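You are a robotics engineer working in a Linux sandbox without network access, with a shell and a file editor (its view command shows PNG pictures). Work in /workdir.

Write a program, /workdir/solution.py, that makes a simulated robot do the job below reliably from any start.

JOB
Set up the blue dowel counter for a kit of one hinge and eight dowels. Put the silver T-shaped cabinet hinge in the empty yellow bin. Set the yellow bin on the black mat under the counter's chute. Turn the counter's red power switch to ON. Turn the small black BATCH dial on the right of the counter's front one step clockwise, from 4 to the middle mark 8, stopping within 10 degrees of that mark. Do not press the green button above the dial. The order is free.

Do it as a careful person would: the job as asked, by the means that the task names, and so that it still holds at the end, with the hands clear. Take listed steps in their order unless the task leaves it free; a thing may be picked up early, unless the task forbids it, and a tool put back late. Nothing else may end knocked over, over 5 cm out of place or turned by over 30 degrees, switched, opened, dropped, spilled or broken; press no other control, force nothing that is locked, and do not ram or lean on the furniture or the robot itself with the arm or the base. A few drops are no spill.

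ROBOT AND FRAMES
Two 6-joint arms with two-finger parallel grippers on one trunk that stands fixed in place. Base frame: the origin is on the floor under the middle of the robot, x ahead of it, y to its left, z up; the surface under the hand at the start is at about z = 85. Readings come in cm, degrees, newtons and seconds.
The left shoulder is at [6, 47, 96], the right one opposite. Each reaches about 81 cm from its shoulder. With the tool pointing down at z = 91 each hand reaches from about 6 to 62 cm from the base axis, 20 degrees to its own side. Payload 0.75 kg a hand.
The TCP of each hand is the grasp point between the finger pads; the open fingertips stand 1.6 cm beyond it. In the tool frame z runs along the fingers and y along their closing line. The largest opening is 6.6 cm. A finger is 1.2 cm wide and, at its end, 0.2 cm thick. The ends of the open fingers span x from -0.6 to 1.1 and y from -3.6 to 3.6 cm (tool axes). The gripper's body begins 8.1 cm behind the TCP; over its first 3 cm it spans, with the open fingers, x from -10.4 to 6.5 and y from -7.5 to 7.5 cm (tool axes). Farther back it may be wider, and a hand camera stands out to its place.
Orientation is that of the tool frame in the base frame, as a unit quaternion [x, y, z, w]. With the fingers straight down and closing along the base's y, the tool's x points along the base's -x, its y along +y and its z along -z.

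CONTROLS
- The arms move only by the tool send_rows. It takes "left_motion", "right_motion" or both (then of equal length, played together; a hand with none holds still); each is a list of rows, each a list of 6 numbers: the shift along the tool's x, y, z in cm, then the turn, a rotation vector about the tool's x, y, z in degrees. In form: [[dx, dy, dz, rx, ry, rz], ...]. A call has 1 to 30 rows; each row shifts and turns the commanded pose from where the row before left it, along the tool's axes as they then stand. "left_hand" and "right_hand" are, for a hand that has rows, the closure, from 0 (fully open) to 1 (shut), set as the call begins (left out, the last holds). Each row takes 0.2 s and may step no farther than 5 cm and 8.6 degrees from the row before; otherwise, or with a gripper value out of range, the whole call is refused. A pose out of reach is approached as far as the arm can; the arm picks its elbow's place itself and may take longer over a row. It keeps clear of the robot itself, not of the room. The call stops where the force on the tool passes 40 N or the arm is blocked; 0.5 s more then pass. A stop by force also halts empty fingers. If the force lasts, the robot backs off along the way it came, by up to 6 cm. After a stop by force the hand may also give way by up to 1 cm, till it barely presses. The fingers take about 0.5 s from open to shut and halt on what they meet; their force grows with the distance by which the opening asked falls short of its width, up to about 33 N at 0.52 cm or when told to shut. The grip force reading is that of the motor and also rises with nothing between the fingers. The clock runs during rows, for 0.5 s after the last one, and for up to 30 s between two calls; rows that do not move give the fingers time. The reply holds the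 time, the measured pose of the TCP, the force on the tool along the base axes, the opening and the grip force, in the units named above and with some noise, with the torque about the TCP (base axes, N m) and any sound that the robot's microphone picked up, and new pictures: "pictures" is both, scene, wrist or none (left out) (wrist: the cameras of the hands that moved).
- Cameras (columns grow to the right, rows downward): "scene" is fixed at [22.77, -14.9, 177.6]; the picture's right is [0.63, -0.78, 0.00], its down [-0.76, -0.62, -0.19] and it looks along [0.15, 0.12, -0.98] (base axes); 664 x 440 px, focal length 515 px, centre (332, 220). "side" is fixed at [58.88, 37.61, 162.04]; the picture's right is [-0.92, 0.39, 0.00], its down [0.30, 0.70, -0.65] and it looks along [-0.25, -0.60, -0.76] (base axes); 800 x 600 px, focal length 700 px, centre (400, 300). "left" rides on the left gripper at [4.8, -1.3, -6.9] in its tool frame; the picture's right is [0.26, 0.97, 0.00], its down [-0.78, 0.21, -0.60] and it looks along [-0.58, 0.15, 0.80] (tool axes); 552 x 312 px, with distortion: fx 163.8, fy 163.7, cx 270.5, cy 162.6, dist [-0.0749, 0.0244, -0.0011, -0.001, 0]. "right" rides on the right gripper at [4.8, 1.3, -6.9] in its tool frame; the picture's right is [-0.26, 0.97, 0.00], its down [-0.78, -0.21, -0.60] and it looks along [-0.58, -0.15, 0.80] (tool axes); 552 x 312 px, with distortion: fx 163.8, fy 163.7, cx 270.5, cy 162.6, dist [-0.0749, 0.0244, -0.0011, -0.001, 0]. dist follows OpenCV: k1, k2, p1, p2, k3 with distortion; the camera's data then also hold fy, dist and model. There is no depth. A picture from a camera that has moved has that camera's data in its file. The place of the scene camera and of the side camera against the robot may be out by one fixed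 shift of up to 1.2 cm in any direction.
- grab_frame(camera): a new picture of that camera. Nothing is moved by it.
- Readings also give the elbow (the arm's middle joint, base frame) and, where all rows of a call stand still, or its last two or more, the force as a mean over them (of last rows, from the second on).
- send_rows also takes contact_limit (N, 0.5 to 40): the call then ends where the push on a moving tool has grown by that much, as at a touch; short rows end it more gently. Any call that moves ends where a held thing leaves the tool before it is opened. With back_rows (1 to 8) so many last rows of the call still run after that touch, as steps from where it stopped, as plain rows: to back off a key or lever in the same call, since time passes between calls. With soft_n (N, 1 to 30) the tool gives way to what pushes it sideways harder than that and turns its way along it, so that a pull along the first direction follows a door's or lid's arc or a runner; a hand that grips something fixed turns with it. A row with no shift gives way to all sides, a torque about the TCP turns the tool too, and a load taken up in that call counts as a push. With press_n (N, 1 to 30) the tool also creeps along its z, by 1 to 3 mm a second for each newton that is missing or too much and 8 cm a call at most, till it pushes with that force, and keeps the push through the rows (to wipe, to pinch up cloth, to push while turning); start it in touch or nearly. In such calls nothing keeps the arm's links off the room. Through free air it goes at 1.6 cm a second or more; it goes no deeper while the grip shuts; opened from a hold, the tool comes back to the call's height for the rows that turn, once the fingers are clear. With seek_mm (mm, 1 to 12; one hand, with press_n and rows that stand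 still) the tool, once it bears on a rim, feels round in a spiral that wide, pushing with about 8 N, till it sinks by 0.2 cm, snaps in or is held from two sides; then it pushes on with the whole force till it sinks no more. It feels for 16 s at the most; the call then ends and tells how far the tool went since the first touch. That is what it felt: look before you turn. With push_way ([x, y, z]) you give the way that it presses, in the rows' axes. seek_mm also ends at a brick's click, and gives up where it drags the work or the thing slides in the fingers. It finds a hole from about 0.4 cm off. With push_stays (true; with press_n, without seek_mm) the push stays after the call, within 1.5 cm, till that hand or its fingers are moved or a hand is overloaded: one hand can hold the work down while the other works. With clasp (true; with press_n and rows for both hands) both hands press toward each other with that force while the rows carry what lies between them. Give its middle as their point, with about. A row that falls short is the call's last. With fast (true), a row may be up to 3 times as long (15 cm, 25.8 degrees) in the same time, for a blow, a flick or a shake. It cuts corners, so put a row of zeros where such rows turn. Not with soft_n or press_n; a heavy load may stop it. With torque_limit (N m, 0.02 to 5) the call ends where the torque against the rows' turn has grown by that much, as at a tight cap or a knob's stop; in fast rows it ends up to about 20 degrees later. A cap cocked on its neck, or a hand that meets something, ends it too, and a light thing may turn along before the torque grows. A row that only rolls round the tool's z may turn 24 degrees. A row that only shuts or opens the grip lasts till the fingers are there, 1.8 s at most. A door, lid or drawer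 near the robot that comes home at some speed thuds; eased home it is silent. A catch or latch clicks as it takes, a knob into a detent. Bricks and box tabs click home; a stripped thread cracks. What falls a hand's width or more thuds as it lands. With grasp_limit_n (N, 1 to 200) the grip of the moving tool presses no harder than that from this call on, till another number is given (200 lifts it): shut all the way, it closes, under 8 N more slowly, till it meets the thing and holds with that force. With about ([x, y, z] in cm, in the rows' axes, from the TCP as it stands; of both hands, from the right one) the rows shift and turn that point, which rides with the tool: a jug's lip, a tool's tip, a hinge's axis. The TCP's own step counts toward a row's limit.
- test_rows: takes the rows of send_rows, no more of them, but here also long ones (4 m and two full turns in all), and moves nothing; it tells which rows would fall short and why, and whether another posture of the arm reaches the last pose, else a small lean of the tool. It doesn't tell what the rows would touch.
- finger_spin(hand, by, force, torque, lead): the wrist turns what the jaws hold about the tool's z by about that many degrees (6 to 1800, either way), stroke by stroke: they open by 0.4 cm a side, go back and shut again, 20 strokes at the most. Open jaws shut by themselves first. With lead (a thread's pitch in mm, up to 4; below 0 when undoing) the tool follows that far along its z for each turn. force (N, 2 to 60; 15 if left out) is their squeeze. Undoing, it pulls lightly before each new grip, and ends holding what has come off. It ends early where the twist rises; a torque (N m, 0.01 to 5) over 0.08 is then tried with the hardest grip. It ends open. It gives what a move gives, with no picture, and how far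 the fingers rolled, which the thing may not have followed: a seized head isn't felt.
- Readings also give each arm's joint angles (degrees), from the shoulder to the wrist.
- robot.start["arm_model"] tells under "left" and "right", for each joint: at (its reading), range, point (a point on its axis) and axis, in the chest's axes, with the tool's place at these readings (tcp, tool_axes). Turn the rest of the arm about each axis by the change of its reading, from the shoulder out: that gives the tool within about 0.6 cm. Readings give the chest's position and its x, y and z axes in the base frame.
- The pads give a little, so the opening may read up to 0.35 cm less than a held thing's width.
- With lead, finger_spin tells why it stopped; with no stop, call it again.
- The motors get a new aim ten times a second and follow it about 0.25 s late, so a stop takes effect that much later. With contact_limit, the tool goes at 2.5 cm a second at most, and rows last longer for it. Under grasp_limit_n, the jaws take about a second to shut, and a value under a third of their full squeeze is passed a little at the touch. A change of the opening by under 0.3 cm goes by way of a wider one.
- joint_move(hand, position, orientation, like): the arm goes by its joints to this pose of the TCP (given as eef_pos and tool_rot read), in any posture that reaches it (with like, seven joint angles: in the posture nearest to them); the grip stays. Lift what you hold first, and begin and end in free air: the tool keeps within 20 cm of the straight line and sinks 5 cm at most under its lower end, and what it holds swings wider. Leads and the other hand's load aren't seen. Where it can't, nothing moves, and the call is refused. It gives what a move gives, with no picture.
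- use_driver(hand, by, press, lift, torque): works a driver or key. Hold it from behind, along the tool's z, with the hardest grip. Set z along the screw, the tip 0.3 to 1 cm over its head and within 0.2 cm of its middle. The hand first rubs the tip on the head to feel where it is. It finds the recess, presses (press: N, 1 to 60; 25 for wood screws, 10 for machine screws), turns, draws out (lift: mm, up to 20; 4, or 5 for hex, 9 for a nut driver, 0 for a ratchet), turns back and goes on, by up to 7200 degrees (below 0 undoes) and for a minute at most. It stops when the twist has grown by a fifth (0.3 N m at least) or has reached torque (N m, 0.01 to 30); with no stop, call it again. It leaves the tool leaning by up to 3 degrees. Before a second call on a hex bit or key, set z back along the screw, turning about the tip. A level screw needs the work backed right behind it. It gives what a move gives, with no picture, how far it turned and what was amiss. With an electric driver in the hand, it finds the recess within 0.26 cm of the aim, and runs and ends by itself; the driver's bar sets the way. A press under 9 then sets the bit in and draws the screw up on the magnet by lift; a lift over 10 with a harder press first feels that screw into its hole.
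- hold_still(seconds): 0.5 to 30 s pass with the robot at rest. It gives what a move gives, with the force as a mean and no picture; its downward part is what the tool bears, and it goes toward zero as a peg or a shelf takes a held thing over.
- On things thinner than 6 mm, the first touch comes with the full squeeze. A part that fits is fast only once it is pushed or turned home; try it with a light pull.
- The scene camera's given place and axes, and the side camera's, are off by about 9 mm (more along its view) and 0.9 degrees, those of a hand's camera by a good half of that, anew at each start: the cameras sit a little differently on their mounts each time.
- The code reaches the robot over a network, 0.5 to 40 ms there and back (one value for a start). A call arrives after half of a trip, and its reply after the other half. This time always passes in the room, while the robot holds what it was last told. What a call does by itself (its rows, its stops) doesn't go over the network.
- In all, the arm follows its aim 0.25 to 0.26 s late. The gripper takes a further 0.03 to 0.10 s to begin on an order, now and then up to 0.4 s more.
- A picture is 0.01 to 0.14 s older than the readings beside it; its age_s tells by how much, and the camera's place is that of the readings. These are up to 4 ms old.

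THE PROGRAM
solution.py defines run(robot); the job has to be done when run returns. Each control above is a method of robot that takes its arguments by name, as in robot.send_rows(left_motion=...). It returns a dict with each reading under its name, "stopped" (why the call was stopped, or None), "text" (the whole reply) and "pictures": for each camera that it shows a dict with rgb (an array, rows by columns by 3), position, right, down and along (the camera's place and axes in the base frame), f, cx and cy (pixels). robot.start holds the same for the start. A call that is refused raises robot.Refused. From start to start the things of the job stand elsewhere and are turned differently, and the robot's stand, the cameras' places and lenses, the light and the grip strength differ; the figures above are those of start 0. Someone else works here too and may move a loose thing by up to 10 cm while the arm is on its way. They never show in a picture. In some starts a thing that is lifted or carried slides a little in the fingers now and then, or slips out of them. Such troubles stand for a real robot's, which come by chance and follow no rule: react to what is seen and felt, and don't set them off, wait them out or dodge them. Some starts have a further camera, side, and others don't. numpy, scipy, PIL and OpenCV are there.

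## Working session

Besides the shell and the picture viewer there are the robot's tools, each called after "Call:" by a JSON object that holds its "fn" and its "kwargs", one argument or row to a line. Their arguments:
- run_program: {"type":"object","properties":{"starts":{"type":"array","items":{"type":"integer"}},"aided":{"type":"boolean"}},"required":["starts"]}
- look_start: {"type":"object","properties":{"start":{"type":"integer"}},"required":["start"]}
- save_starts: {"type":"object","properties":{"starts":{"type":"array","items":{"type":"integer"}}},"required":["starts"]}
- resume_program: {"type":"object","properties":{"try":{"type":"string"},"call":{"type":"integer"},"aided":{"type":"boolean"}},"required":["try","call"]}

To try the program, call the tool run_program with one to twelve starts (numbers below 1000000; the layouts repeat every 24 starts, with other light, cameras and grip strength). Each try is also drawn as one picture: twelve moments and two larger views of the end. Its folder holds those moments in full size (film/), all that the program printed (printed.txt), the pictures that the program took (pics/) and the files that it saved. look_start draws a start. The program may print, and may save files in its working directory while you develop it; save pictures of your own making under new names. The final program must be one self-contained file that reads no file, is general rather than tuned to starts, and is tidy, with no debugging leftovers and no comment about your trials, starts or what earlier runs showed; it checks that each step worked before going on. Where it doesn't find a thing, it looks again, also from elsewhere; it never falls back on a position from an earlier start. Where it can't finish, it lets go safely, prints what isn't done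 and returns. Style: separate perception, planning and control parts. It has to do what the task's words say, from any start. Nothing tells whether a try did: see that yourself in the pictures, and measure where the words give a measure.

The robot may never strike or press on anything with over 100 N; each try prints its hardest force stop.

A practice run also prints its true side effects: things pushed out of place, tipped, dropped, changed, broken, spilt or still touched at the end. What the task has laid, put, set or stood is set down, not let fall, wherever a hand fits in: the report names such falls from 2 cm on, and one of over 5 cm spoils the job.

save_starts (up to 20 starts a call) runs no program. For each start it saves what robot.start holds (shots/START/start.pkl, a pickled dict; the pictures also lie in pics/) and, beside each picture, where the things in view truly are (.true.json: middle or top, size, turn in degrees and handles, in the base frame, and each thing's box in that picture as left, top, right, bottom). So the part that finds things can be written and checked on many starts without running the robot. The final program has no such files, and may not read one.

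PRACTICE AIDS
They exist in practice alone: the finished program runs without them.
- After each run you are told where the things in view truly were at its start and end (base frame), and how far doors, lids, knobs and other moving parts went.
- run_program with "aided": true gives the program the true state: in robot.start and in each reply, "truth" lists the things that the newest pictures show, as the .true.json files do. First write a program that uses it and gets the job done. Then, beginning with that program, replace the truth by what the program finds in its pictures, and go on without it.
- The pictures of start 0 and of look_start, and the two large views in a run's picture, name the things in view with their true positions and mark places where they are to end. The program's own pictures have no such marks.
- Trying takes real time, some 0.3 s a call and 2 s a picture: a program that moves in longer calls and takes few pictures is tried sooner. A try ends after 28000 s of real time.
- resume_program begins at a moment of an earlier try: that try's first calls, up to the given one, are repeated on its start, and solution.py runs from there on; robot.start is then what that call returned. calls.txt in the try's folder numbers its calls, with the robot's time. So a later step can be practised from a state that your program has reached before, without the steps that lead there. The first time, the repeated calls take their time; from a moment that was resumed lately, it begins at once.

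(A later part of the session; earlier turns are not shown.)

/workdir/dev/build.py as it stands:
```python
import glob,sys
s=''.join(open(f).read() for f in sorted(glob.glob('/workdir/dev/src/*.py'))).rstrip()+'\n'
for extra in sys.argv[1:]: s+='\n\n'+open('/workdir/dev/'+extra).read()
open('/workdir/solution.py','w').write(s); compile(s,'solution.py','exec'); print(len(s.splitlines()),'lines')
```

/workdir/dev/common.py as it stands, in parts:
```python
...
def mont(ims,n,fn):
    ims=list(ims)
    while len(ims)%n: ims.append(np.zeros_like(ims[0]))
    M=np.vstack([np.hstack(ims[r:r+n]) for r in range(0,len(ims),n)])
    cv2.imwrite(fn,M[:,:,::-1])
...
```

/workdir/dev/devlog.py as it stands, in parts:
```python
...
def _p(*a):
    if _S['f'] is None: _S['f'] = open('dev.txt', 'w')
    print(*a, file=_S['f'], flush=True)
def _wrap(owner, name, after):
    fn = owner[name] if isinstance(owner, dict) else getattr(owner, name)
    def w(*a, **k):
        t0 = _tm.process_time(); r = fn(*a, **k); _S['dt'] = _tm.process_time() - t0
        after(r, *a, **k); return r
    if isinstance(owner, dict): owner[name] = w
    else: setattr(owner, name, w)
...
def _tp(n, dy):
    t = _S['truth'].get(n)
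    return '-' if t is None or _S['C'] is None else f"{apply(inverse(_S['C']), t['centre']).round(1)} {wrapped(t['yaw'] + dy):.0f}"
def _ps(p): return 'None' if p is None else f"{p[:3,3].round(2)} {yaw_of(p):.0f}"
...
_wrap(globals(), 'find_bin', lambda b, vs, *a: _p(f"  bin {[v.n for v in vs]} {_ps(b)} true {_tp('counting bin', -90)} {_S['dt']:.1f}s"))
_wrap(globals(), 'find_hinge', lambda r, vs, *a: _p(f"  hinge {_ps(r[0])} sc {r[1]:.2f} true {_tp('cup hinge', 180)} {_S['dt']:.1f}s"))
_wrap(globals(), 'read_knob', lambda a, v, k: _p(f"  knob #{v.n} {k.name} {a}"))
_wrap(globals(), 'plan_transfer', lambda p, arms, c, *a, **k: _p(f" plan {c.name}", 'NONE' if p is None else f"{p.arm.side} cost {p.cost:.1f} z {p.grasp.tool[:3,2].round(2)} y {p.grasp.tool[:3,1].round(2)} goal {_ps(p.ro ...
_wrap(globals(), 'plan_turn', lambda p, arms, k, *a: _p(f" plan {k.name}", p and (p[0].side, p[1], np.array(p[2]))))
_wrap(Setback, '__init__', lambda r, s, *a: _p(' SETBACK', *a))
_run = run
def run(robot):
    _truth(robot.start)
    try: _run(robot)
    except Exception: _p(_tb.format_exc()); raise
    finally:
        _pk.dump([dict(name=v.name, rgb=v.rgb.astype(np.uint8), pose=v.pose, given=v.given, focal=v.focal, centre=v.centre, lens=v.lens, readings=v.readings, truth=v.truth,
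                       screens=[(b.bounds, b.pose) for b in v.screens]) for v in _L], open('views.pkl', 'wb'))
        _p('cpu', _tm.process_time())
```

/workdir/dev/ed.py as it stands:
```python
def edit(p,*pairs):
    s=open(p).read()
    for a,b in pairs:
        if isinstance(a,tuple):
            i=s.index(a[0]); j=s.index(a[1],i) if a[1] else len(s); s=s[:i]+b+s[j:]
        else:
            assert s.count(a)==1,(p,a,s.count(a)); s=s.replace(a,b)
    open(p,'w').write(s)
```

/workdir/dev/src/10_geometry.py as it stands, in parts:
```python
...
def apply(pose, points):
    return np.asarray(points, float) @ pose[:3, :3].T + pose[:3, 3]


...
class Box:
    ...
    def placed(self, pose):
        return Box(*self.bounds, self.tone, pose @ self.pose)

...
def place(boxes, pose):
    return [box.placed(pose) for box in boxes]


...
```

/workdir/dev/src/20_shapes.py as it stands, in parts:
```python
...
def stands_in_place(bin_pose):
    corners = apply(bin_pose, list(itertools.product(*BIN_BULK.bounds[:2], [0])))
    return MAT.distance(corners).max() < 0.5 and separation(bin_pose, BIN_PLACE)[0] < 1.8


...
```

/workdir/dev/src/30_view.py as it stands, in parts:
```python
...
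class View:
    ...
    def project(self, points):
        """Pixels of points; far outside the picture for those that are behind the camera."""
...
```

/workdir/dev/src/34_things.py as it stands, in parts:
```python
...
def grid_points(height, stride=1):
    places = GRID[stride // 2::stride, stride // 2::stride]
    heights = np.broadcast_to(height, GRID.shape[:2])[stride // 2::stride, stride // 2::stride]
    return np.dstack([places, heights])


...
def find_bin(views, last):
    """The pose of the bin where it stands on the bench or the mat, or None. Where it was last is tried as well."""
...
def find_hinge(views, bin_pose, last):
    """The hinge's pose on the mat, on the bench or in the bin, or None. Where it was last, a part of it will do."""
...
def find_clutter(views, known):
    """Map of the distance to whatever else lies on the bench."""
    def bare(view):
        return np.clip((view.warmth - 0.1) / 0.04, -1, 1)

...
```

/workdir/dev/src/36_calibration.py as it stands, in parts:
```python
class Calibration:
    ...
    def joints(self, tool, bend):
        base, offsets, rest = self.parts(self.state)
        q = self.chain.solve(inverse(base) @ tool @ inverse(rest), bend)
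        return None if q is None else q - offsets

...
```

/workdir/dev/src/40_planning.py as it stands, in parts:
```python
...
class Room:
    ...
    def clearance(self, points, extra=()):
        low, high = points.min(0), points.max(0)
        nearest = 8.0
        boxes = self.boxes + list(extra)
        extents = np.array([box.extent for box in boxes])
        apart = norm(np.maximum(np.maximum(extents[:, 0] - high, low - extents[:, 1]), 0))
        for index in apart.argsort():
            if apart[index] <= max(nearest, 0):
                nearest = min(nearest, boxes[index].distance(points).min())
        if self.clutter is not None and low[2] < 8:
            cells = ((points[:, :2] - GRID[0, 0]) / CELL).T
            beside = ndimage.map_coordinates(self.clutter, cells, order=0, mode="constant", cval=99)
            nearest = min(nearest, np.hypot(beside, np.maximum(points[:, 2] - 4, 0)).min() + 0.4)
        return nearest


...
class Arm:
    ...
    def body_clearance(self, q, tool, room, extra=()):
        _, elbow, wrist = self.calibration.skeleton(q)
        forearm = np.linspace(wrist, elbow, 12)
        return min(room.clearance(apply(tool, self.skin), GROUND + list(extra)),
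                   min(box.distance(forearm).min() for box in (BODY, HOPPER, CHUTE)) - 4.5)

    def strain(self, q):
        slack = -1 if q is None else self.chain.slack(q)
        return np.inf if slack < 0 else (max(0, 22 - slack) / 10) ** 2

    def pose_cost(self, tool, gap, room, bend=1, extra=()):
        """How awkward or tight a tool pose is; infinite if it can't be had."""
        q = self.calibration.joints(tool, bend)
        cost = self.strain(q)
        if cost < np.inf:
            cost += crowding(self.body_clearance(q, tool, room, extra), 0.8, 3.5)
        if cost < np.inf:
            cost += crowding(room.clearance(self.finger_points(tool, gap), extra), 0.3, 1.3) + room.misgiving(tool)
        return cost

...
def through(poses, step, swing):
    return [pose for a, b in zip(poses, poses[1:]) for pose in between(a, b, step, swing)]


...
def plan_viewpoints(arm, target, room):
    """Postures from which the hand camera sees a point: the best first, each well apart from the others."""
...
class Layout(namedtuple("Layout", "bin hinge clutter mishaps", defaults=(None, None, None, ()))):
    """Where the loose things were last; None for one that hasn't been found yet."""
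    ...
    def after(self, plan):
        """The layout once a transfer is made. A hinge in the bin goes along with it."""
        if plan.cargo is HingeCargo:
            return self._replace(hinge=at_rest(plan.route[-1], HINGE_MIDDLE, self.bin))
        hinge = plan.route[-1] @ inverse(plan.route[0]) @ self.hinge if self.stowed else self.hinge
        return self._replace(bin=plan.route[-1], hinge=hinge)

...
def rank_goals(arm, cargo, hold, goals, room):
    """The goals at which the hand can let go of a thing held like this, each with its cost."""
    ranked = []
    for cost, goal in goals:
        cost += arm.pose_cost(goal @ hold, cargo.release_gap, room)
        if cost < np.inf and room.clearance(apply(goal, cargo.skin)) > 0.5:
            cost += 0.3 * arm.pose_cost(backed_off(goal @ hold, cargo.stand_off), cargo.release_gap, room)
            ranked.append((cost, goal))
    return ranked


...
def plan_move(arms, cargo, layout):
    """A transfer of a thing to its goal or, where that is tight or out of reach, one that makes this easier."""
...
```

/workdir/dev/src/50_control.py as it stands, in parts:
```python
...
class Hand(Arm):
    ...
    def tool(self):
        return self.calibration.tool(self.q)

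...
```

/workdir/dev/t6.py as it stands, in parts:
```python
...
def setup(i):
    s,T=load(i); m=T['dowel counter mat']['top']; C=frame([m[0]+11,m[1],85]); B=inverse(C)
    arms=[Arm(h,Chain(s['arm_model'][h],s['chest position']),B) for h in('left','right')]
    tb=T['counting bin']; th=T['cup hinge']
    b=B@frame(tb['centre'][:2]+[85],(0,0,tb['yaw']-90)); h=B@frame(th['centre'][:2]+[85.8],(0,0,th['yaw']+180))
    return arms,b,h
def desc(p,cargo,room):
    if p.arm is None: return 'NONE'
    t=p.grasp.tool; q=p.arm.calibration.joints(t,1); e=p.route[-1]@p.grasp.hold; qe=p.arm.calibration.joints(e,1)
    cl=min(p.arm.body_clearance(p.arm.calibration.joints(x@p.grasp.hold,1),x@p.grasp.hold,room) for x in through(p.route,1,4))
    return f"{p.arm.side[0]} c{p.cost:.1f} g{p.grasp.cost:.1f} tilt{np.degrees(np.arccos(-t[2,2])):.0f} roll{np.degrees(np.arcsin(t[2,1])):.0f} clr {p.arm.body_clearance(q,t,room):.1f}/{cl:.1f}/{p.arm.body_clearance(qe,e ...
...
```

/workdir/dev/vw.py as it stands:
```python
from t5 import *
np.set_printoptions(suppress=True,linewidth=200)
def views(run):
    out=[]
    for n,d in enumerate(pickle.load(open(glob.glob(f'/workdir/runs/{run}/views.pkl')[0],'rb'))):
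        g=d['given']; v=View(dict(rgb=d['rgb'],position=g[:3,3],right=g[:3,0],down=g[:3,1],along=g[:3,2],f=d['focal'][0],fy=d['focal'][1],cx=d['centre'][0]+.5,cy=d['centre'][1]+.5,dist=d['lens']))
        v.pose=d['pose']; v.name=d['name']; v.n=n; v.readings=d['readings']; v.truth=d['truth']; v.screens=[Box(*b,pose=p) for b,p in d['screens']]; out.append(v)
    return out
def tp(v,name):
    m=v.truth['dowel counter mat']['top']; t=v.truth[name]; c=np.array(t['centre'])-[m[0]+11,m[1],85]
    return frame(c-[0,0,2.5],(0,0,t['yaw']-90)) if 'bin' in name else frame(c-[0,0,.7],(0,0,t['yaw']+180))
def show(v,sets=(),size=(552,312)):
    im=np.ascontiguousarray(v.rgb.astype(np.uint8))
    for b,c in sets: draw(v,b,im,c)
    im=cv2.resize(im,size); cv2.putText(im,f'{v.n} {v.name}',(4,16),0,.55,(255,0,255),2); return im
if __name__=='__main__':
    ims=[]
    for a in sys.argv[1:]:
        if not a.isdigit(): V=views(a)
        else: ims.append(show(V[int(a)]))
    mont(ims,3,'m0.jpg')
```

```bash
cd /workdir/dev && export OMP_NUM_THREADS=1 OPENBLAS_NUM_THREADS=1 && python - <<'E'
from ed import edit
edit('src/40_planning.py',
(('    def strain(','    def pose_cost('),'''    def strain(self, q):
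        """The cost of a posture near a limit, or so stretched that the joints' friction reads as a great force."""
        slack = -1 if q is None else self.chain.slack(q)
        if slack < 0:
            return np.inf
        return (max(0, 22 - slack) / 10) ** 2 + (max(0, 52 + self.chain.crook - q[2]) / 13) ** 2

'''))
edit('devlog.py',
(("_wrap(globals(), 'find_hinge'","_wrap(globals(), 'read_knob'"),'''_wrap(globals(), 'match_shape', lambda r, *a: _S.update(match=r))
_wrap(globals(), 'find_hinge', lambda r, vs, *a: _p(f"  hinge {_ps(r)} sc {_S['match'][1]:.2f} true {_tp('cup hinge', 180)} {_S['dt']:.1f}s"))
'''),
(("_wrap(globals(), 'plan_transfer'","_wrap(Setback"),'''def _pl(p): return 'NONE' if p.cost == np.inf else f"{p.cargo.name} {p.arm.side} cost {p.cost:.1f} z {p.grasp.tool[:3,2].round(2)} y {p.grasp.tool[:3,1].round(2)} goal {_ps(p.route[-1])}"
_wrap(globals(), 'plan_move', lambda p, arms, c, *a, **k: _p(f" plan {c.name}:", _pl(p), f"{_S['dt']:.1f}s"))
_wrap(globals(), 'adapt', lambda p, *a: _p(f"  adapt", _pl(p)))
_wrap(globals(), 'plan_turn', lambda p, arms, k, *a: _p(f" plan {k.name}", p.arm and (p.arm.side, round(float(p.cost), 1), p.bend, np.array(p.lean))))
_wrap(Hand, 'twist', lambda r, *a: _p("  twist felt", r))
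'''),
("        _p('cpu', _tm.process_time())","        _p('cpu', _tm.process_time(), 'cams', list(robot.start['pictures']))"))
edit('t6.py',
(("def desc(",None),'''def desc(p,L):
    if p.arm is None: return 'NONE'
    room=L.room(p.cargo)
    t=p.grasp.tool; q=p.arm.calibration.joints(t,1); e=p.route[-1]@p.grasp.hold; qe=p.arm.calibration.joints(e,1)
    cl=min(p.arm.body_clearance(p.arm.calibration.joints(x@p.grasp.hold,1),x@p.grasp.hold,room) for x in through(p.route,1,4))
    return f"{p.cargo.name[4]} {p.arm.side[0]} c{p.cost:.1f} g{p.grasp.cost:.1f} t{np.degrees(np.arccos(-t[2,2])):.0f} r{np.degrees(np.arcsin(t[2,1])):.0f} clr {p.arm.body_clearance(q,t,room):.1f}/{cl:.1f}/{p.arm.body_clearance(qe,e,room):.1f} el {q[2]:.0f}/{qe[2]:.0f} to {p.route[-1][:2,3].round(0)}"
if __name__=='__main__':
  for i in range(int(sys.argv[1]),24,2):
    arms,b,h=setup(i); L=Layout(b,h); o=f'{i}'; t0=time.time()
    for k in range(7):
        c=HingeCargo if not L.stowed else BinCargo if not stands_in_place(L.bin) else None
        if c is None: break
        p=plan_move(arms,c,L); o+=' | '+desc(p,L)
        if p.arm is None: break
        L=L.after(p)
    print(o,f'{time.time()-t0:.0f}s',[len(plan_viewpoints(a,(-9,0,4),L.room())) for a in arms],flush=True)
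'''))
E
python build.py devlog.py; (timeout 560 python t6.py 0 > o0.txt 2>&1 & timeout 560 python t6.py 1 > o1.txt 2>&1; wait); sort -n o0.txt o1.txt
```

```text
1686 lines
0 | h l c7.8 g2.5 t37 r-12 clr 1.9/1.9/1.9 el 58/91 to [-9. 24.] | b r c6.5 g0.6 t40 r-0 clr 3.1/3.1/3.2 el 47/118 to [-11.   0.] 10s [4, 5]
1 | h r c15.8 g2.0 t42 r0 clr 1.5/1.1/1.5 el 73/78 to [-16.   4.] | h l c1.9 g0.2 t21 r0 clr 3.0/2.5/3.7 el 63/107 to [-10.  25.] | b l c2.4 g1.0 t25 r0 clr 7.3/2.1/2.1 el 120/64 to [-11.   0.] 9s [4, 5]
2 | h r c7.6 g1.9 t27 r-18 clr 2.0/1.6/3.6 el 92/58 to [-15.  22.] | b l c3.7 g0.1 t15 r0 clr 3.9/3.9/8.0 el 63/76 to [-15.  20.] | b r c1.4 g0.5 t35 r-0 clr 4.5/2.3/2.4 el 91/123 to [-11.   0.] 5s [3, 5]
3 | h r c13.1 g5.3 t37 r-12 clr 1.8/1.8/4.2 el 102/86 to [-20.   4.] | h l c2.2 g0.3 t15 r6 clr 3.8/3.4/4.3 el 65/90 to [-10.  24.] | b l c7.9 g3.2 t15 r0 clr 3.3/1.9/1.9 el 73/58 to [-11.   0.] 19s [4, 5]
4 | h l c3.6 g1.1 t30 r12 clr 3.7/2.8/2.8 el 53/115 to [-19.  24.] | b l c1.5 g0.5 t35 r0 clr 4.5/2.3/2.4 el 128/75 to [-11.   0.] 3s [4, 4]
5 | h l c5.0 g3.0 t24 r-24 clr 2.8/2.5/4.0 el 81/63 to [-1. 28.] | b l c8.0 g1.1 t30 r0 clr 6.1/1.3/1.3 el 81/67 to [-11.   0.] 5s [4, 5]
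6 | h r c23.2 g1.7 t35 r-0 clr 2.7/2.4/3.5 el 89/91 to [-20.   4.] | b l c17.0 g0.0 t10 r0 clr 8.0/8.0/8.0 el 73/60 to [-15.  20.] | h r c14.2 g0.4 t28 r-0 clr 4.3/1.4/1.4 el 84/43 to [-17.  20.] | b r c1.5 g0.6 t40 r0 clr 3.1/3.1/3.2 el 61/100 to [-11.   0.] 80s [3, 5]
7 | h l c7.7 g1.4 t37 r12 clr 3.3/2.0/2.0 el 50/85 to [-15.  28.] | b r c2.6 g0.6 t40 r0 clr 3.1/2.0/3.2 el 57/118 to [-11.   0.] 4s [4, 5]
8 | h l c4.6 g0.2 t21 r-0 clr 2.0/1.7/3.6 el 60/86 to [-8. 26.] | b l c8.3 g1.1 t30 r0 clr 6.1/1.3/1.3 el 63/72 to [-11.   0.] 9s [4, 4]
9 | h l c5.3 g1.9 t35 r6 clr 2.9/1.9/1.9 el 56/104 to [-13.  19.] | b l c1.3 g0.5 t35 r-0 clr 4.5/2.3/2.4 el 119/69 to [-11.   0.] 1s [4, 5]
10 | h l c7.7 g1.9 t35 r-6 clr 2.0/1.7/1.9 el 88/106 to [-12.  23.] | b l c8.0 g1.1 t30 r0 clr 6.1/1.3/1.3 el 93/72 to [-11.   0.] 4s [4, 4]
11 | h l c3.2 g0.2 t21 r0 clr 2.5/2.1/3.5 el 67/111 to [-8. 21.] | b l c7.8 g0.5 t35 r0 clr 4.5/1.3/1.3 el 120/55 to [-11.   0.] 3s [5, 4]
12 | h l c2.5 g0.1 t14 r0 clr 3.1/2.9/4.3 el 58/95 to [-12.  32.] | b l c3.8 g1.0 t25 r-0 clr 7.3/2.1/2.1 el 96/65 to [-11.   0.] 3s [4, 5]
13 | h r c4.1 g0.2 t21 r-0 clr 3.0/2.2/3.3 el 95/79 to [-20.   3.] | h l c1.6 g0.4 t22 r6 clr 5.2/3.7/3.7 el 61/97 to [-11.  25.] | b l c1.7 g0.5 t35 r-0 clr 4.5/2.3/2.4 el 118/70 to [-11.   0.] 3s [4, 5]
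14 | h l c6.8 g1.7 t35 r0 clr 3.2/1.9/1.9 el 53/92 to [-7. 24.] | b r c9.0 g1.3 t35 r0 clr 5.2/1.5/1.5 el 57/89 to [-11.   0.] 3s [4, 5]
15 | h l c3.6 g0.2 t21 r0 clr 4.4/3.1/3.1 el 58/94 to [-2. 31.] | b l c7.7 g1.1 t30 r0 clr 6.1/1.3/1.3 el 103/68 to [-11.   0.] 3s [4, 5]
16 | h l c4.7 g2.1 t33 r18 clr 2.3/1.8/2.8 el 57/87 to [-13.  20.] | b l c1.9 g0.5 t35 r-0 clr 4.5/2.3/2.4 el 106/75 to [-11.   0.] 2s [4, 4]
17 | h l c2.9 g0.2 t21 r0 clr 2.0/1.7/3.5 el 96/126 to [-16.  28.] | b l c2.8 g0.5 t35 r0 clr 4.5/2.3/2.4 el 117/96 to [-11.   0.] 2s [5, 4]
18 | h r c7.9 g1.4 t37 r12 clr 2.2/1.9/3.5 el 87/66 to [-20.   4.] | h l c3.4 g1.0 t24 r12 clr 3.0/3.6/3.6 el 55/67 to [-20.  18.] | b l c7.0 g0.0 t0 r0 clr 8.0/7.9/7.9 el 87/69 to [-15.  20.] | b l c4.5 g0.6 t40 r-0 clr 3.1/3.1/3.2 el 108/49 to [-11.   0.] 6s [4, 4]
19 | b r c7.7 g0.4 t30 r-0 clr 5.9/5.9/5.9 el 69/60 to [-15.  20.] | h r c5.5 g0.4 t22 r-6 clr 3.4/1.5/3.6 el 122/83 to [-15.  22.] | b r c1.7 g0.5 t35 r-0 clr 4.5/2.3/2.4 el 102/129 to [-11.   0.] 38s [3, 4]
20 | h r c7.4 g0.6 t35 r-0 clr 2.2/1.9/3.5 el 105/86 to [-20.   4.] | h l c2.8 g1.1 t30 r12 clr 3.6/2.8/2.8 el 56/84 to [-16.  20.] | b r c4.2 g0.6 t40 r0 clr 3.1/3.1/3.2 el 50/101 to [-11.   0.] 6s [4, 5]
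21 | h l c5.1 g0.2 t21 r0 clr 2.3/2.0/3.4 el 55/128 to [-17.  31.] | b l c5.0 g1.0 t25 r0 clr 7.1/2.1/2.1 el 95/65 to [-11.   0.] 4s [4, 5]
22 | h r c8.0 g0.8 t35 r-6 clr 2.0/1.7/2.6 el 93/93 to [-20.   3.] | h l c2.2 g0.8 t14 r12 clr 2.7/2.7/4.9 el 65/89 to [-9. 29.] | b l c7.7 g1.1 t30 r0 clr 6.1/1.3/1.3 el 116/67 to [-11.   0.] 6s [4, 5]
23 | h r c31.3 g1.8 t23 r18 clr 2.0/1.9/3.9 el 75/74 to [-20. -15.] | h r c6.6 g0.1 t14 r-0 clr 7.0/2.3/2.6 el 91/58 to [-20.  -1.] | h l c3.2 g0.8 t18 r12 clr 3.2/2.4/4.3 el 61/84 to [-12.  21.] | b l c7.4 g0.1 t15 r0 clr 7.1/3.5/3.5 el 95/80 to [-15.  20.] | b l c1.3 g0.5 t35 r-0 clr 4.5/2.3/2.4 el 121/75 to [-11.   0.] 41s [4, 4]
```

```bash
cd /workdir/dev && export OMP_NUM_THREADS=1 OPENBLAS_NUM_THREADS=1 && cat > c1.py <<'E'
from vw import *
ims=[]
for run in sys.argv[1:]:
    V=views(run); vs=[v for v in V[2:] if v.name in('scene','side')]
    n=len({v.name for v in vs}); vs=vs[n:2*n]
    b=find_bin(vs,None); h=find_hinge(vs,b,None)
    for sub in (vs[:1],vs):
        c=find_clutter(sub,[BIN_BULK.placed(b)]+place(HINGE,h))
        px=vs[0].project(grid_points(0.5)).astype(np.float32)
        im=cv2.remap(vs[0].rgb.astype(np.uint8),px[...,0],px[...,1],cv2.INTER_LINEAR)
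        im[(c>0)&(c<0.5)]=(255,0,255)
        ims.append(cv2.resize(im[::-1,::-1].copy(),(384,240)))
mont(ims,4,'m0.jpg')
E
python c1.py 006_start0 006_start10 006_start19 006_start2 006_start20 006_start5 006_start6 006_start7
```

```text
(no output)
```

View /workdir/dev/m0.jpg

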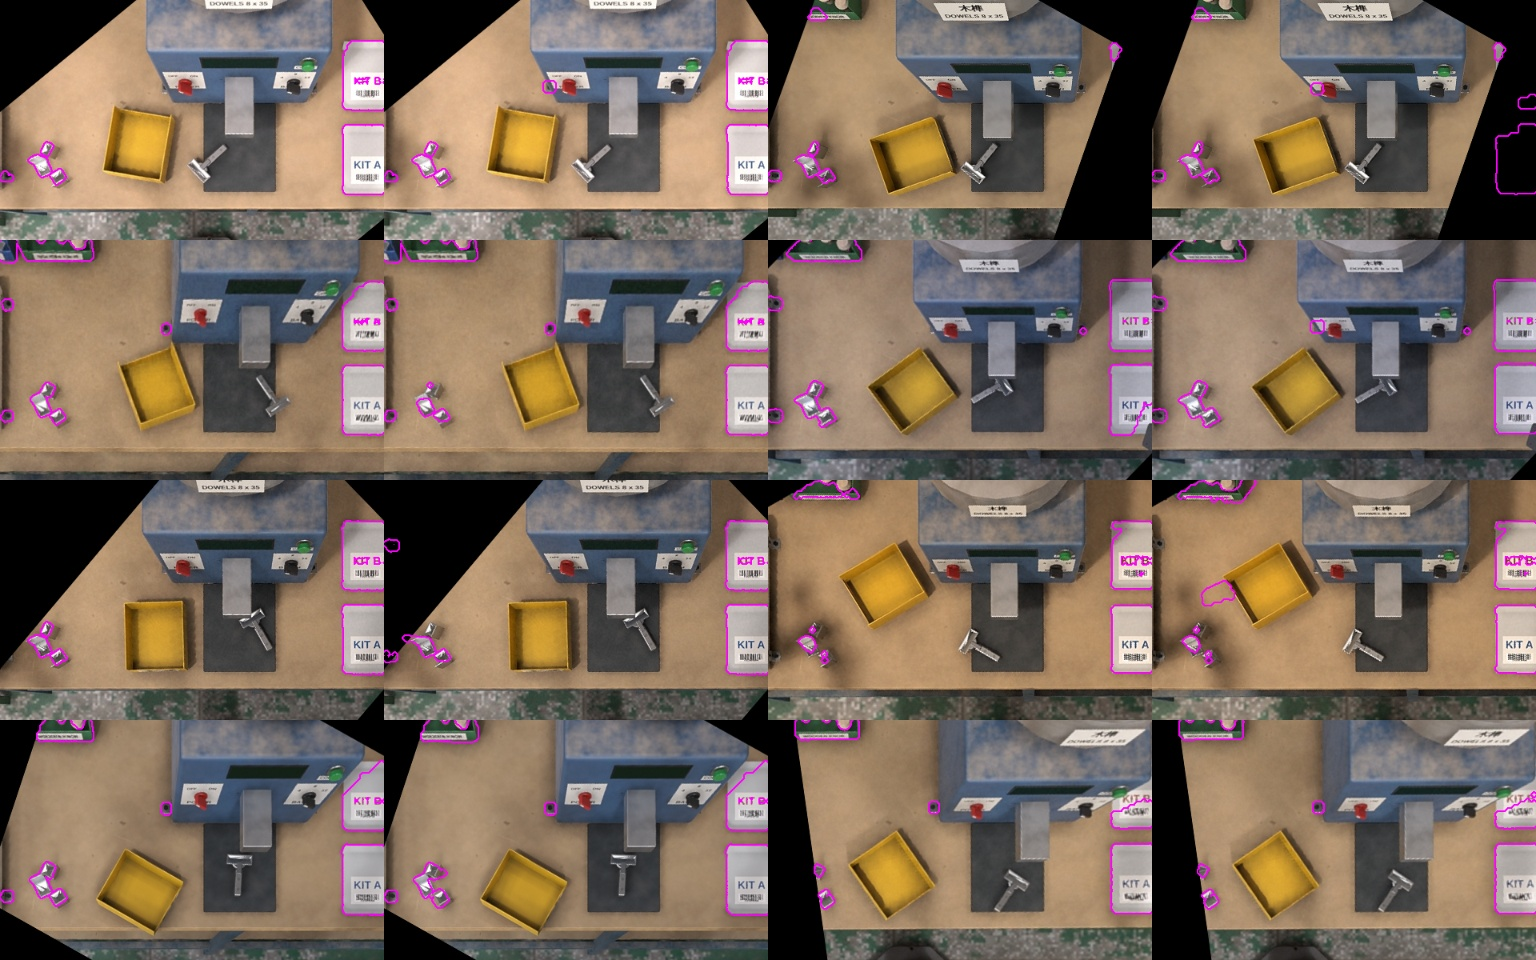

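```bash
cd /workdir/dev && python - <<'E'
from ed import edit
edit('src/40_planning.py',
('np.maximum(points[:, 2] - 4, 0)).min() + 0.4)','np.maximum(points[:, 2] - 3.5, 0)).min() + 0.55)'),
('room.clearance(apply(goal, cargo.skin)) > 0.5:','room.clearance(apply(goal, cargo.skin)) > 0.6:'))
edit('src/34_things.py',('np.clip((view.warmth - 0.1) / 0.04, -1, 1)','np.clip((view.warmth - 0.09) / 0.04, -1, 1)'))
E
python build.py devlog.py
```

```text
1686 lines
```

Call:
{"fn": "run_program", "kwargs": {
  "starts": [0,1,5,20],
  "aided": true
}}

```text
start 0: the program ran to its end; ended at 234 s after 183 calls; force stops 0; side effects: none; picture: runs/007_start0/film.png
truly, at the start (base frame, cm): cup hinge middle [42.6, -9.1, 86.5], turned -48.0 degrees; counting bin middle [44.9, 9.3, 87.5], turned 80.0 degrees; dowel counter mat top [44.8, -15.0, 85.8], turned -90.0 degrees; dowel counter power switch middle [54.5, -3.5, 99.0], turned to 0.0 degrees (shut 0.0, open 90.0); dowel counter batch dial middle [54.5, -26.5, 99.0], turned to 0.0 degrees (shut 0.0, open 120.0); dowel counter count button middle [54.8, -28.0, 107.5], slid to -0.0 (shut 0.0, open 0.5); cup hinge cup middle [39.0, -5.2, 86.5], turned to -0.0 degrees (shut 0.0, open 100.0); angle bracket middle [37.2, 30.0, 86.8], turned -147.0 degrees; angle bracket middle [44.2, 32.3, 86.8], turned -115.0 degrees; angle bracket middle [39.9, 34.1, 86.8], turned 25.0 degrees; kit a bag middle [41.8, -47.0, 85.2]
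truly, at the end (base frame, cm): cup hinge middle [46.8, -14.8, 87.0], turned 1.0 degrees; counting bin middle [44.6, -15.0, 88.3], turned 90.0 degrees; dowel counter mat top [44.8, -15.0, 85.8], turned -90.0 degrees; dowel counter power switch middle [54.5, -3.5, 99.0], turned to 89.2 degrees (shut 0.0, open 90.0); dowel counter batch dial middle [54.5, -26.5, 99.0], turned to 59.8 degrees (shut 0.0, open 120.0); counting scale article dial middle [38.6, 51.0, 93.8], turned to 0.0 degrees (shut 0.0, open 120.0); kit a bag middle [41.8, -47.0, 85.2]; angle bracket middle [39.9, 34.1, 86.8], turned 25.0 degrees; dowel counter count button middle [54.8, -28.0, 107.5], slid to -0.0 (shut 0.0, open 0.5); angle bracket middle [37.2, 30.0, 86.8], turned -147.0 degrees; sealer arm middle [57.8, -78.8, 102.6], turned to -0.0 degrees (shut 0.0, open 24.0); angle bracket middle [44.2, 32.3, 86.8], turned -115.0 degrees
truly, parts that move: dowel counter power switch turns from 0 (shut) to 90 (open) degrees: 0 at the start, 0 to 89.2 on the way, 89.2 at the end; dowel counter batch dial turns from 0 (shut) to 120 (open) degrees: 0 at the start, 0 to 59.8 on the way, 59.8 at the end; dowel counter count button slides from 0 (shut) to 5 (open) mm: -0 at the start, -0 to -0 on the way, -0 at the end; cup hinge cup turns from 0 (shut) to 100 (open) degrees: -0 at the start, -0 to 1.7 on the way, 1.6 at the end; counting scale article dial turns from 0 (shut) to 120 (open) degrees: 0 at the start, 0 to 0 on the way, 0 at the end; counting scale tare button slides from 0 (shut) to 5 (open) mm: -0 at the start, -0 to -0 on the way, -0 at the end; scale pan slides from -3 (shut) to 14 (open) mm: -0 at the start, -0 to -0 on the way, -0 at the end; sealer arm turns from 0 (shut) to 24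 (open) degrees: -0 at the start, -0 to -0 on the way, -0 at the end
Done: turn the batch dial to 8
Done: put the hinge in the bin
Done: set the bin on the mat
Done: turn the power switch on

start 1: the program ran to its end; ended at 260 s after 215 calls; force stops 0; side effects: none; picture: runs/007_start1/film.png
truly, at the start (base frame, cm): cup hinge middle [44.3, -10.0, 86.5], turned -32.0 degrees; counting bin middle [43.9, 20.5, 87.5], turned -102.0 degrees; dowel counter mat top [44.8, -5.0, 85.8], turned -90.0 degrees; dowel counter power switch middle [54.5, 6.5, 99.0], turned to 0.0 degrees (shut 0.0, open 90.0); dowel counter batch dial middle [54.5, -16.5, 99.0], turned to 0.0 degrees (shut 0.0, open 120.0); cup hinge cup middle [39.8, -7.3, 86.5], turned to -0.0 degrees (shut 0.0, open 100.0); dowel counter count button middle [54.8, -18.0, 107.5], slid to -0.0 (shut 0.0, open 0.5); kit a bag middle [41.8, -37.0, 85.2]; angle bracket middle [37.2, 40.0, 86.8], turned -147.0 degrees; angle bracket middle [44.2, 42.3, 86.8], turned -115.0 degrees
truly, at the end (base frame, cm): cup hinge middle [46.6, -5.0, 86.9], turned -1.0 degrees; counting bin middle [44.1, -5.3, 88.3], turned -90.0 degrees; dowel counter mat top [44.8, -5.0, 85.8], turned -90.0 degrees; dowel counter power switch middle [54.5, 6.5, 99.0], turned to 90.0 degrees (shut 0.0, open 90.0); dowel counter batch dial middle [54.5, -16.5, 99.0], turned to 60.5 degrees (shut 0.0, open 120.0); counting scale article dial middle [38.6, 61.0, 93.8], turned to 0.0 degrees (shut 0.0, open 120.0); angle bracket middle [39.9, 44.1, 86.8], turned 25.0 degrees; angle bracket middle [37.2, 40.0, 86.8], turned -147.0 degrees; sealer arm middle [57.8, -68.8, 102.6], turned to -0.0 degrees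 (shut 0.0, open 24.0); counting scale tare button middle [38.8, 80.0, 93.5], slid to -0.0 (shut 0.0, open 0.5); angle bracket middle [44.2, 42.3, 86.8], turned -115.0 degrees; kit a bag middle [41.8, -37.0, 85.2]; scale pan middle [55.8, 70.0, 94.6], slid to -0.0 (shut -0.3, open 1.4)
truly, parts that move: dowel counter power switch turns from 0 (shut) to 90 (open) degrees: 0 at the start, 0 to 90 on the way, 90 at the end; dowel counter batch dial turns from 0 (shut) to 120 (open) degrees: 0 at the start, 0 to 60.5 on the way, 60.5 at the end; cup hinge cup turns from 0 (shut) to 100 (open) degrees: -0 at the start, -0 to -0 on the way, 0 at the end; dowel counter count button slides from 0 (shut) to 5 (open) mm: -0 at the start, -0 to -0 on the way, -0 at the end; counting scale article dial turns from 0 (shut) to 120 (open) degrees: 0 at the start, 0 to 0 on the way, 0 at the end; scale pan slides from -3 (shut) to 14 (open) mm: -0 at the start, -0 to -0 on the way, -0 at the end; counting scale tare button slides from 0 (shut) to 5 (open) mm: -0 at the start, -0 to -0 on the way, -0 at the end; sealer arm turns from 0 (shut) to 24 (open) degrees: -0 at the start, -0 to -0 on the way, -0 at the end
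Done: turn the batch dial to 8
Done: put the hinge in the bin
Done: set the bin on the mat
Done: turn the power switch on

start 5: the program ran to its end; ended at 220 s after 168 calls; force stops 0; side effects: none; picture: runs/007_start5/film.png
truly, at the start (base frame, cm): cup hinge middle [38.3, -0.2, 86.5], turned -120.0 degrees; counting bin middle [54.4, 25.1, 87.5], turned -149.0 degrees; dowel counter mat top [44.8, -5.0, 85.8], turned -90.0 degrees; dowel counter power switch middle [54.5, 6.5, 99.0], turned to 0.0 degrees (shut 0.0, open 90.0); dowel counter batch dial middle [54.5, -16.5, 99.0], turned to 0.0 degrees (shut 0.0, open 120.0); dowel counter count button middle [54.8, -18.0, 107.5], slid to -0.0 (shut 0.0, open 0.5); cup hinge cup middle [41.0, 4.4, 86.5], turned to -0.0 degrees (shut 0.0, open 100.0); angle bracket middle [37.2, 40.0, 86.8], turned -147.0 degrees; angle bracket middle [44.2, 42.3, 86.8], turned -115.0 degrees; angle bracket middle [39.9, 44.1, 86.8], turned 25.0 degrees; kit a bag middle [41.8, -37.0, 85.2]
truly, at the end (base frame, cm): cup hinge middle [46.8, -5.6, 86.9], turned -20.0 degrees; counting bin middle [44.8, -5.1, 88.3], turned -89.0 degrees; dowel counter mat top [44.8, -5.0, 85.8], turned -90.0 degrees; dowel counter power switch middle [54.5, 6.5, 99.0], turned to 90.0 degrees (shut 0.0, open 90.0); dowel counter batch dial middle [54.5, -16.5, 99.0], turned to 60.4 degrees (shut 0.0, open 120.0); counting scale article dial middle [38.6, 61.0, 93.8], turned to 0.0 degrees (shut 0.0, open 120.0); angle bracket middle [39.9, 44.1, 86.8], turned 25.0 degrees; angle bracket middle [37.2, 40.0, 86.8], turned -147.0 degrees; counting scale tare button middle [38.8, 80.0, 93.5], slid to -0.0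 (shut 0.0, open 0.5); sealer arm middle [57.8, -68.8, 102.6], turned to -0.0 degrees (shut 0.0, open 24.0); angle bracket middle [44.2, 42.3, 86.8], turned -115.0 degrees; scale pan middle [55.8, 70.0, 94.6], slid to -0.0 (shut -0.3, open 1.4); kit a bag middle [41.8, -37.0, 85.2]
truly, parts that move: dowel counter power switch turns from 0 (shut) to 90 (open) degrees: 0 at the start, 0 to 90 on the way, 90 at the end; dowel counter batch dial turns from 0 (shut) to 120 (open) degrees: 0 at the start, 0 to 60.4 on the way, 60.4 at the end; dowel counter count button slides from 0 (shut) to 5 (open) mm: -0 at the start, -0 to -0 on the way, -0 at the end; cup hinge cup turns from 0 (shut) to 100 (open) degrees: -0 at the start, -0 to -0 on the way, 0 at the end; counting scale article dial turns from 0 (shut) to 120 (open) degrees: 0 at the start, 0 to 0 on the way, 0 at the end; scale pan slides from -3 (shut) to 14 (open) mm: -0 at the start, -0 to -0 on the way, -0 at the end; counting scale tare button slides from 0 (shut) to 5 (open) mm: -0 at the start, -0 to -0 on the way, -0 at the end; sealer arm turns from 0 (shut) to 24 (open) degrees: -0 at the start, -0 to -0 on the way, -0 at the end
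Done: turn the batch dial to 8
Done: put the hinge in the bin
Done: set the bin on the mat
Done: turn the power switch on

start 20: the program ran to its end; ended at 307 s after 226 calls; force stops 0; side effects: none; picture: runs/007_start20/film.png
truly, at the start (base frame, cm): cup hinge middle [46.9, -15.9, 86.5], turned -151.0 degrees; counting bin middle [47.0, 10.1, 87.5], turned -88.0 degrees; dowel counter mat top [49.8, -10.0, 85.8], turned -90.0 degrees; dowel counter power switch middle [59.5, 1.5, 99.0], turned to 0.0 degrees (shut 0.0, open 90.0); dowel counter batch dial middle [59.5, -21.5, 99.0], turned to 0.0 degrees (shut 0.0, open 120.0); dowel counter count button middle [59.8, -23.0, 107.5], slid to -0.0 (shut 0.0, open 0.5); cup hinge cup middle [51.5, -13.3, 86.5], turned to -0.0 degrees (shut 0.0, open 100.0); angle bracket middle [42.2, 35.0, 86.8], turned -147.0 degrees; kit a bag middle [46.8, -42.0, 85.2]; angle bracket middle [49.2, 37.3, 86.8], turned -115.0 degrees; angle bracket middle [44.9, 39.1, 86.8], turned 25.0 degrees
truly, at the end (base frame, cm): cup hinge middle [48.1, -9.8, 86.9], turned -177.0 degrees; counting bin middle [49.8, -10.2, 88.3], turned -91.0 degrees; dowel counter mat top [49.8, -10.0, 85.8], turned -90.0 degrees; dowel counter power switch middle [59.5, 1.5, 99.0], turned to 90.0 degrees (shut 0.0, open 90.0); dowel counter batch dial middle [59.5, -21.5, 99.0], turned to 61.1 degrees (shut 0.0, open 120.0); counting scale article dial middle [43.6, 56.0, 93.8], turned to 0.0 degrees (shut 0.0, open 120.0); counting scale tare button middle [43.8, 75.0, 93.5], slid to -0.0 (shut 0.0, open 0.5); angle bracket middle [44.9, 39.1, 86.8], turned 25.0 degrees; angle bracket middle [42.2, 35.0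, 86.8], turned -147.0 degrees; kit a bag middle [46.8, -42.0, 85.2]; scale pan middle [60.8, 65.0, 94.6], slid to -0.0 (shut -0.3, open 1.4); angle bracket middle [49.2, 37.3, 86.8], turned -115.0 degrees; sealer arm middle [62.8, -73.8, 102.6], turned to -0.0 degrees (shut 0.0, open 24.0)
truly, parts that move: dowel counter power switch turns from 0 (shut) to 90 (open) degrees: 0 at the start, 0 to 90 on the way, 90 at the end; dowel counter batch dial turns from 0 (shut) to 120 (open) degrees: 0 at the start, 0 to 61.1 on the way, 61.1 at the end; dowel counter count button slides from 0 (shut) to 5 (open) mm: -0 at the start, -0 to -0 on the way, -0 at the end; cup hinge cup turns from 0 (shut) to 100 (open) degrees: -0 at the start, -0 to -0 on the way, 0 at the end; counting scale article dial turns from 0 (shut) to 120 (open) degrees: 0 at the start, 0 to 0 on the way, 0 at the end; counting scale tare button slides from 0 (shut) to 5 (open) mm: -0 at the start, -0 to -0 on the way, -0 at the end; scale pan slides from -3 (shut) to 14 (open) mm: -0 at the start, -0 to -0 on the way, -0 at the end; sealer arm turns from 0 (shut) to 24 (open) degrees: -0 at the start, -0 to -0 on the way, -0 at the end
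Done: turn the batch dial to 8
Done: put the hinge in the bin
Done: set the bin on the mat
Done: turn the power switch on
```

```bash
cd /workdir && grep -v -E "follow|swing|grip " runs/007_start1/dev.txt | sed -e 's/ st \[.*//' | cut -c1-150; grep -h cams runs/007*/dev.txt
```

```text
  counter #2 scene [-55.73   4.39 -85.  ] -1 sup 1.00 n 277
  counter #3 side [-56.21   4.34 -85.  ] 0 sup 0.87 n 222
  bin [4, 5] [-11.73  25.72  -0.  ] -13 true [-11.9  25.5   2.5] 168 1.2s
  hinge [-11.4  -5.2   0.8] 148 sc 0.80 true [-11.5  -5.    1.5] 148 0.7s
 plan the batch dial ('right', 1.8, -1, array([0., 0., 8.]))
  mount sup 0.97 d [ 0.42 -0.11 -0.28]
  look #9 r sup 0.95 n 390 surprise 0.77 4.2 ok True left [0.18 0.46]
  look #10 r sup 0.93 n 357 surprise 0.34 0.7 ok True left [0.12 0.29]
 plan the batch dial ('right', 1.8, -1, array([0., 0., 8.]))
  look #11 r sup 0.85 n 169 surprise 0.39 1.7 ok True left [0.11 0.51]
  look #12 r sup 0.83 n 137 surprise 0.16 0.8 ok True left [0.11 0.57]
  knob #12 the batch dial -59.0
   !! send_rows None ['t: 49.3', 'heard: click']
  twist felt True
  look #13 r sup 0.79 n 93 surprise 0.19 0.9 ok True left [0.14 0.94]
  knob #13 the batch dial 2.5
  bin [14, 15] [-11.73  25.72  -0.  ] -13 true [-11.9  25.5   2.5] 168 1.5s
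  hinge [-11.4  -5.2   0.8] 148 sc 0.92 true [-11.5  -5.    1.5] 148 0.7s
 plan the hinge: the hinge right cost 17.2 z [ 0.56 -0.36 -0.74] y [-0.54 -0.84  0.  ] goal [-15.8   3.9   0.8] 178 7.0s
  look #16 r sup 0.91 n 124 surprise 0.49 1.8 ok True left [0.21 0.83]
  bin [16, 17, 18] [-11.74  25.72  -0.  ] -13 true [-11.9  25.5   2.5] 168 1.8s
  hinge [-11.4  -5.2   0.8] 148 sc 0.94 true [-11.5  -5.    1.5] 148 0.7s
  adapt the hinge right cost 9.8 z [ 0.56 -0.36 -0.74] y [-0.54 -0.84  0.  ] goal [-15.8   3.9   0.8] 178
  look #19 r sup 0.80 n 69 surprise 0.15 0.8 ok True left [0.06 0.65]
  bin [19, 20, 21] [-11.71  25.72  -0.  ] -13 true [-11.9  25.5   2.5] 168 1.8s
  hinge [-11.4  -5.2   0.8] 149 sc 0.80 true [-11.5  -5.    1.5] 148 0.8s
  adapt the hinge right cost 7.5 z [ 0.57 -0.34 -0.74] y [-0.52 -0.86  0.  ] goal [-15.8   3.9   0.8] 178
  look #22 r sup 0.94 n 47 surprise 0.38 0.2 ok True left [0.09 0.45]
  bin [22, 23, 24] [-11.71  25.75   0.  ] -13 true [-11.9  25.5   2.5] 168 1.7s
  bin [25, 26] [-11.73  25.72  -0.  ] -13 true [-11.9  25.5   2.5] 168 1.4s
  hinge [-15.8   4.    0.8] 178 sc 0.83 true [-15.8   3.8   1.5] 176 0.6s
 plan the hinge: the hinge left cost 1.7 z [ 0.36 -0.02 -0.93] y [-0.04 -1.    0.  ] goal [-9.58 25.24  0.4 ] 167 0.9s
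  mount sup 0.99 d [ 0.89  0.15 -0.85]
  look #30 l sup 0.97 n 335 surprise 0.72 5.3 ok True left [0.15 0.45]
  look #31 l sup 0.95 n 328 surprise 0.23 1.1 ok True left [0.15 0.43]
 plan the hinge: the hinge left cost 1.9 z [ 0.36 -0.02 -0.93] y [-0.04 -1.    0.  ] goal [-9.58 25.24  0.4 ] 167 0.9s
  look #32 l sup 1.00 n 79 surprise 0.41 1.1 ok True left [0.13 0.41]
  bin [32, 33, 34] [-11.71  25.73  -0.  ] -13 true [-11.9  25.5   2.5] 168 1.7s
  hinge [-15.6   3.8   0.8] 176 sc 0.87 true [-15.8   3.8   1.5] 176 0.7s
  adapt the hinge left cost 1.1 z [ 0.36 -0.02 -0.93] y [-0.07 -1.    0.  ] goal [-9.56 25.24  0.4 ] 167
  look #35 l sup 1.00 n 43 surprise 0.19 0.7 ok True left [0.19 0.64]
  bin [35, 36, 37] [-11.68  25.82   0.  ] -13 true [-11.9  25.5   2.5] 168 1.7s
  hinge [-15.8   3.8   0.8] 179 sc 0.69 true [-15.8   3.8   1.5] 176 0.7s
  adapt the hinge left cost 1.2 z [ 0.36 -0.01 -0.93] y [-0.02 -1.    0.  ] goal [-9.54 25.33  0.4 ] 167
  look #38 l sup 0.99 n 85 surprise 0.85 1.6 ok True left [0.75 1.25]
  bin [38, 39, 40] [-11.74  25.72  -0.  ] -13 true [-11.9  25.5   2.5] 168 1.8s
  bin [41, 42] [-11.8   25.24  -0.  ] -13 true [-12.   25.    2.5] 168 1.4s
  hinge [-9.  25.   0.4] 163 sc 0.61 true [-9.5 24.8  1.1] 166 0.6s
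 plan the bin: the bin left cost 2.5 z [ 0.41 -0.09 -0.91] y [-0.22 -0.98 -0.  ] goal [-11.2   0.    0.8] 0 0.4s
  look #43 l sup 1.00 n 101 surprise 0.65 0.6 ok True left [0.5  0.57]
  bin [43, 44, 45] [-11.78  25.22  -0.  ] -13 true [-12.   25.    2.5] 168 1.7s
  hinge [-9.4 25.   0.4] 165 sc 0.73 true [-9.5 24.8  1.1] 166 0.7s
  adapt the bin left cost 1.5 z [ 0.41 -0.09 -0.91] y [-0.22 -0.98  0.  ] goal [-11.2   0.    0.8] 0
  look #46 l sup 0.99 n 73 surprise 0.26 0.5 ok True left [0.26 0.47]
  bin [46, 47, 48] [-11.8   25.23   0.  ] -13 true [-12.   25.    2.5] 168 1.7s
  hinge [-9.2 25.   0.4] 166 sc 0.91 true [-9.5 24.8  1.1] 166 0.7s
  adapt the bin left cost 1.5 z [ 0.41 -0.09 -0.91] y [-0.22 -0.98  0.  ] goal [-11.2   0.    0.8] 0
  bin [49, 50] [-11.62  -0.38   0.8 ] 0 true [-11.7  -0.3   3.3] -180 1.4s
  hinge [-7.8  0.   1.2] 178 sc 0.59 true [-9.2  0.   1.9] 179 0.7s
 plan the power switch ('left', 1.9, -1, array([ 0.,  0., -8.]))
  look #51 l sup 0.89 n 193 surprise 0.61 1.5 ok True left [0.07 0.24]
  look #52 l sup 0.87 n 116 surprise 0.20 1.0 ok True left [0.12 0.88]
  knob #52 the power switch -47.5
   !! send_rows None ['t: 244.8', 'heard: click']
  twist felt True
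  look #53 l sup 0.98 n 140 surprise 0.07 0.8 ok True left [0.11 0.69]
  knob #53 the power switch 44.0
  bin [54, 55] [-11.62  -0.37   0.8 ] 1 true [-11.7  -0.3   3.3] -180 1.3s
  hinge [-7.8  0.   1.2] 178 sc 0.59 true [-9.2  0.   1.9] 179 0.6s
cpu 50.250059 cams ['scene', 'right', 'left', 'side']
cpu 45.561961865 cams ['scene', 'right', 'left', 'side']
cpu 50.250059 cams ['scene', 'right', 'left', 'side']
cpu 91.63235759 cams ['scene', 'right', 'left', 'side']
cpu 44.289248494 cams ['scene', 'right', 'left', 'side']
```

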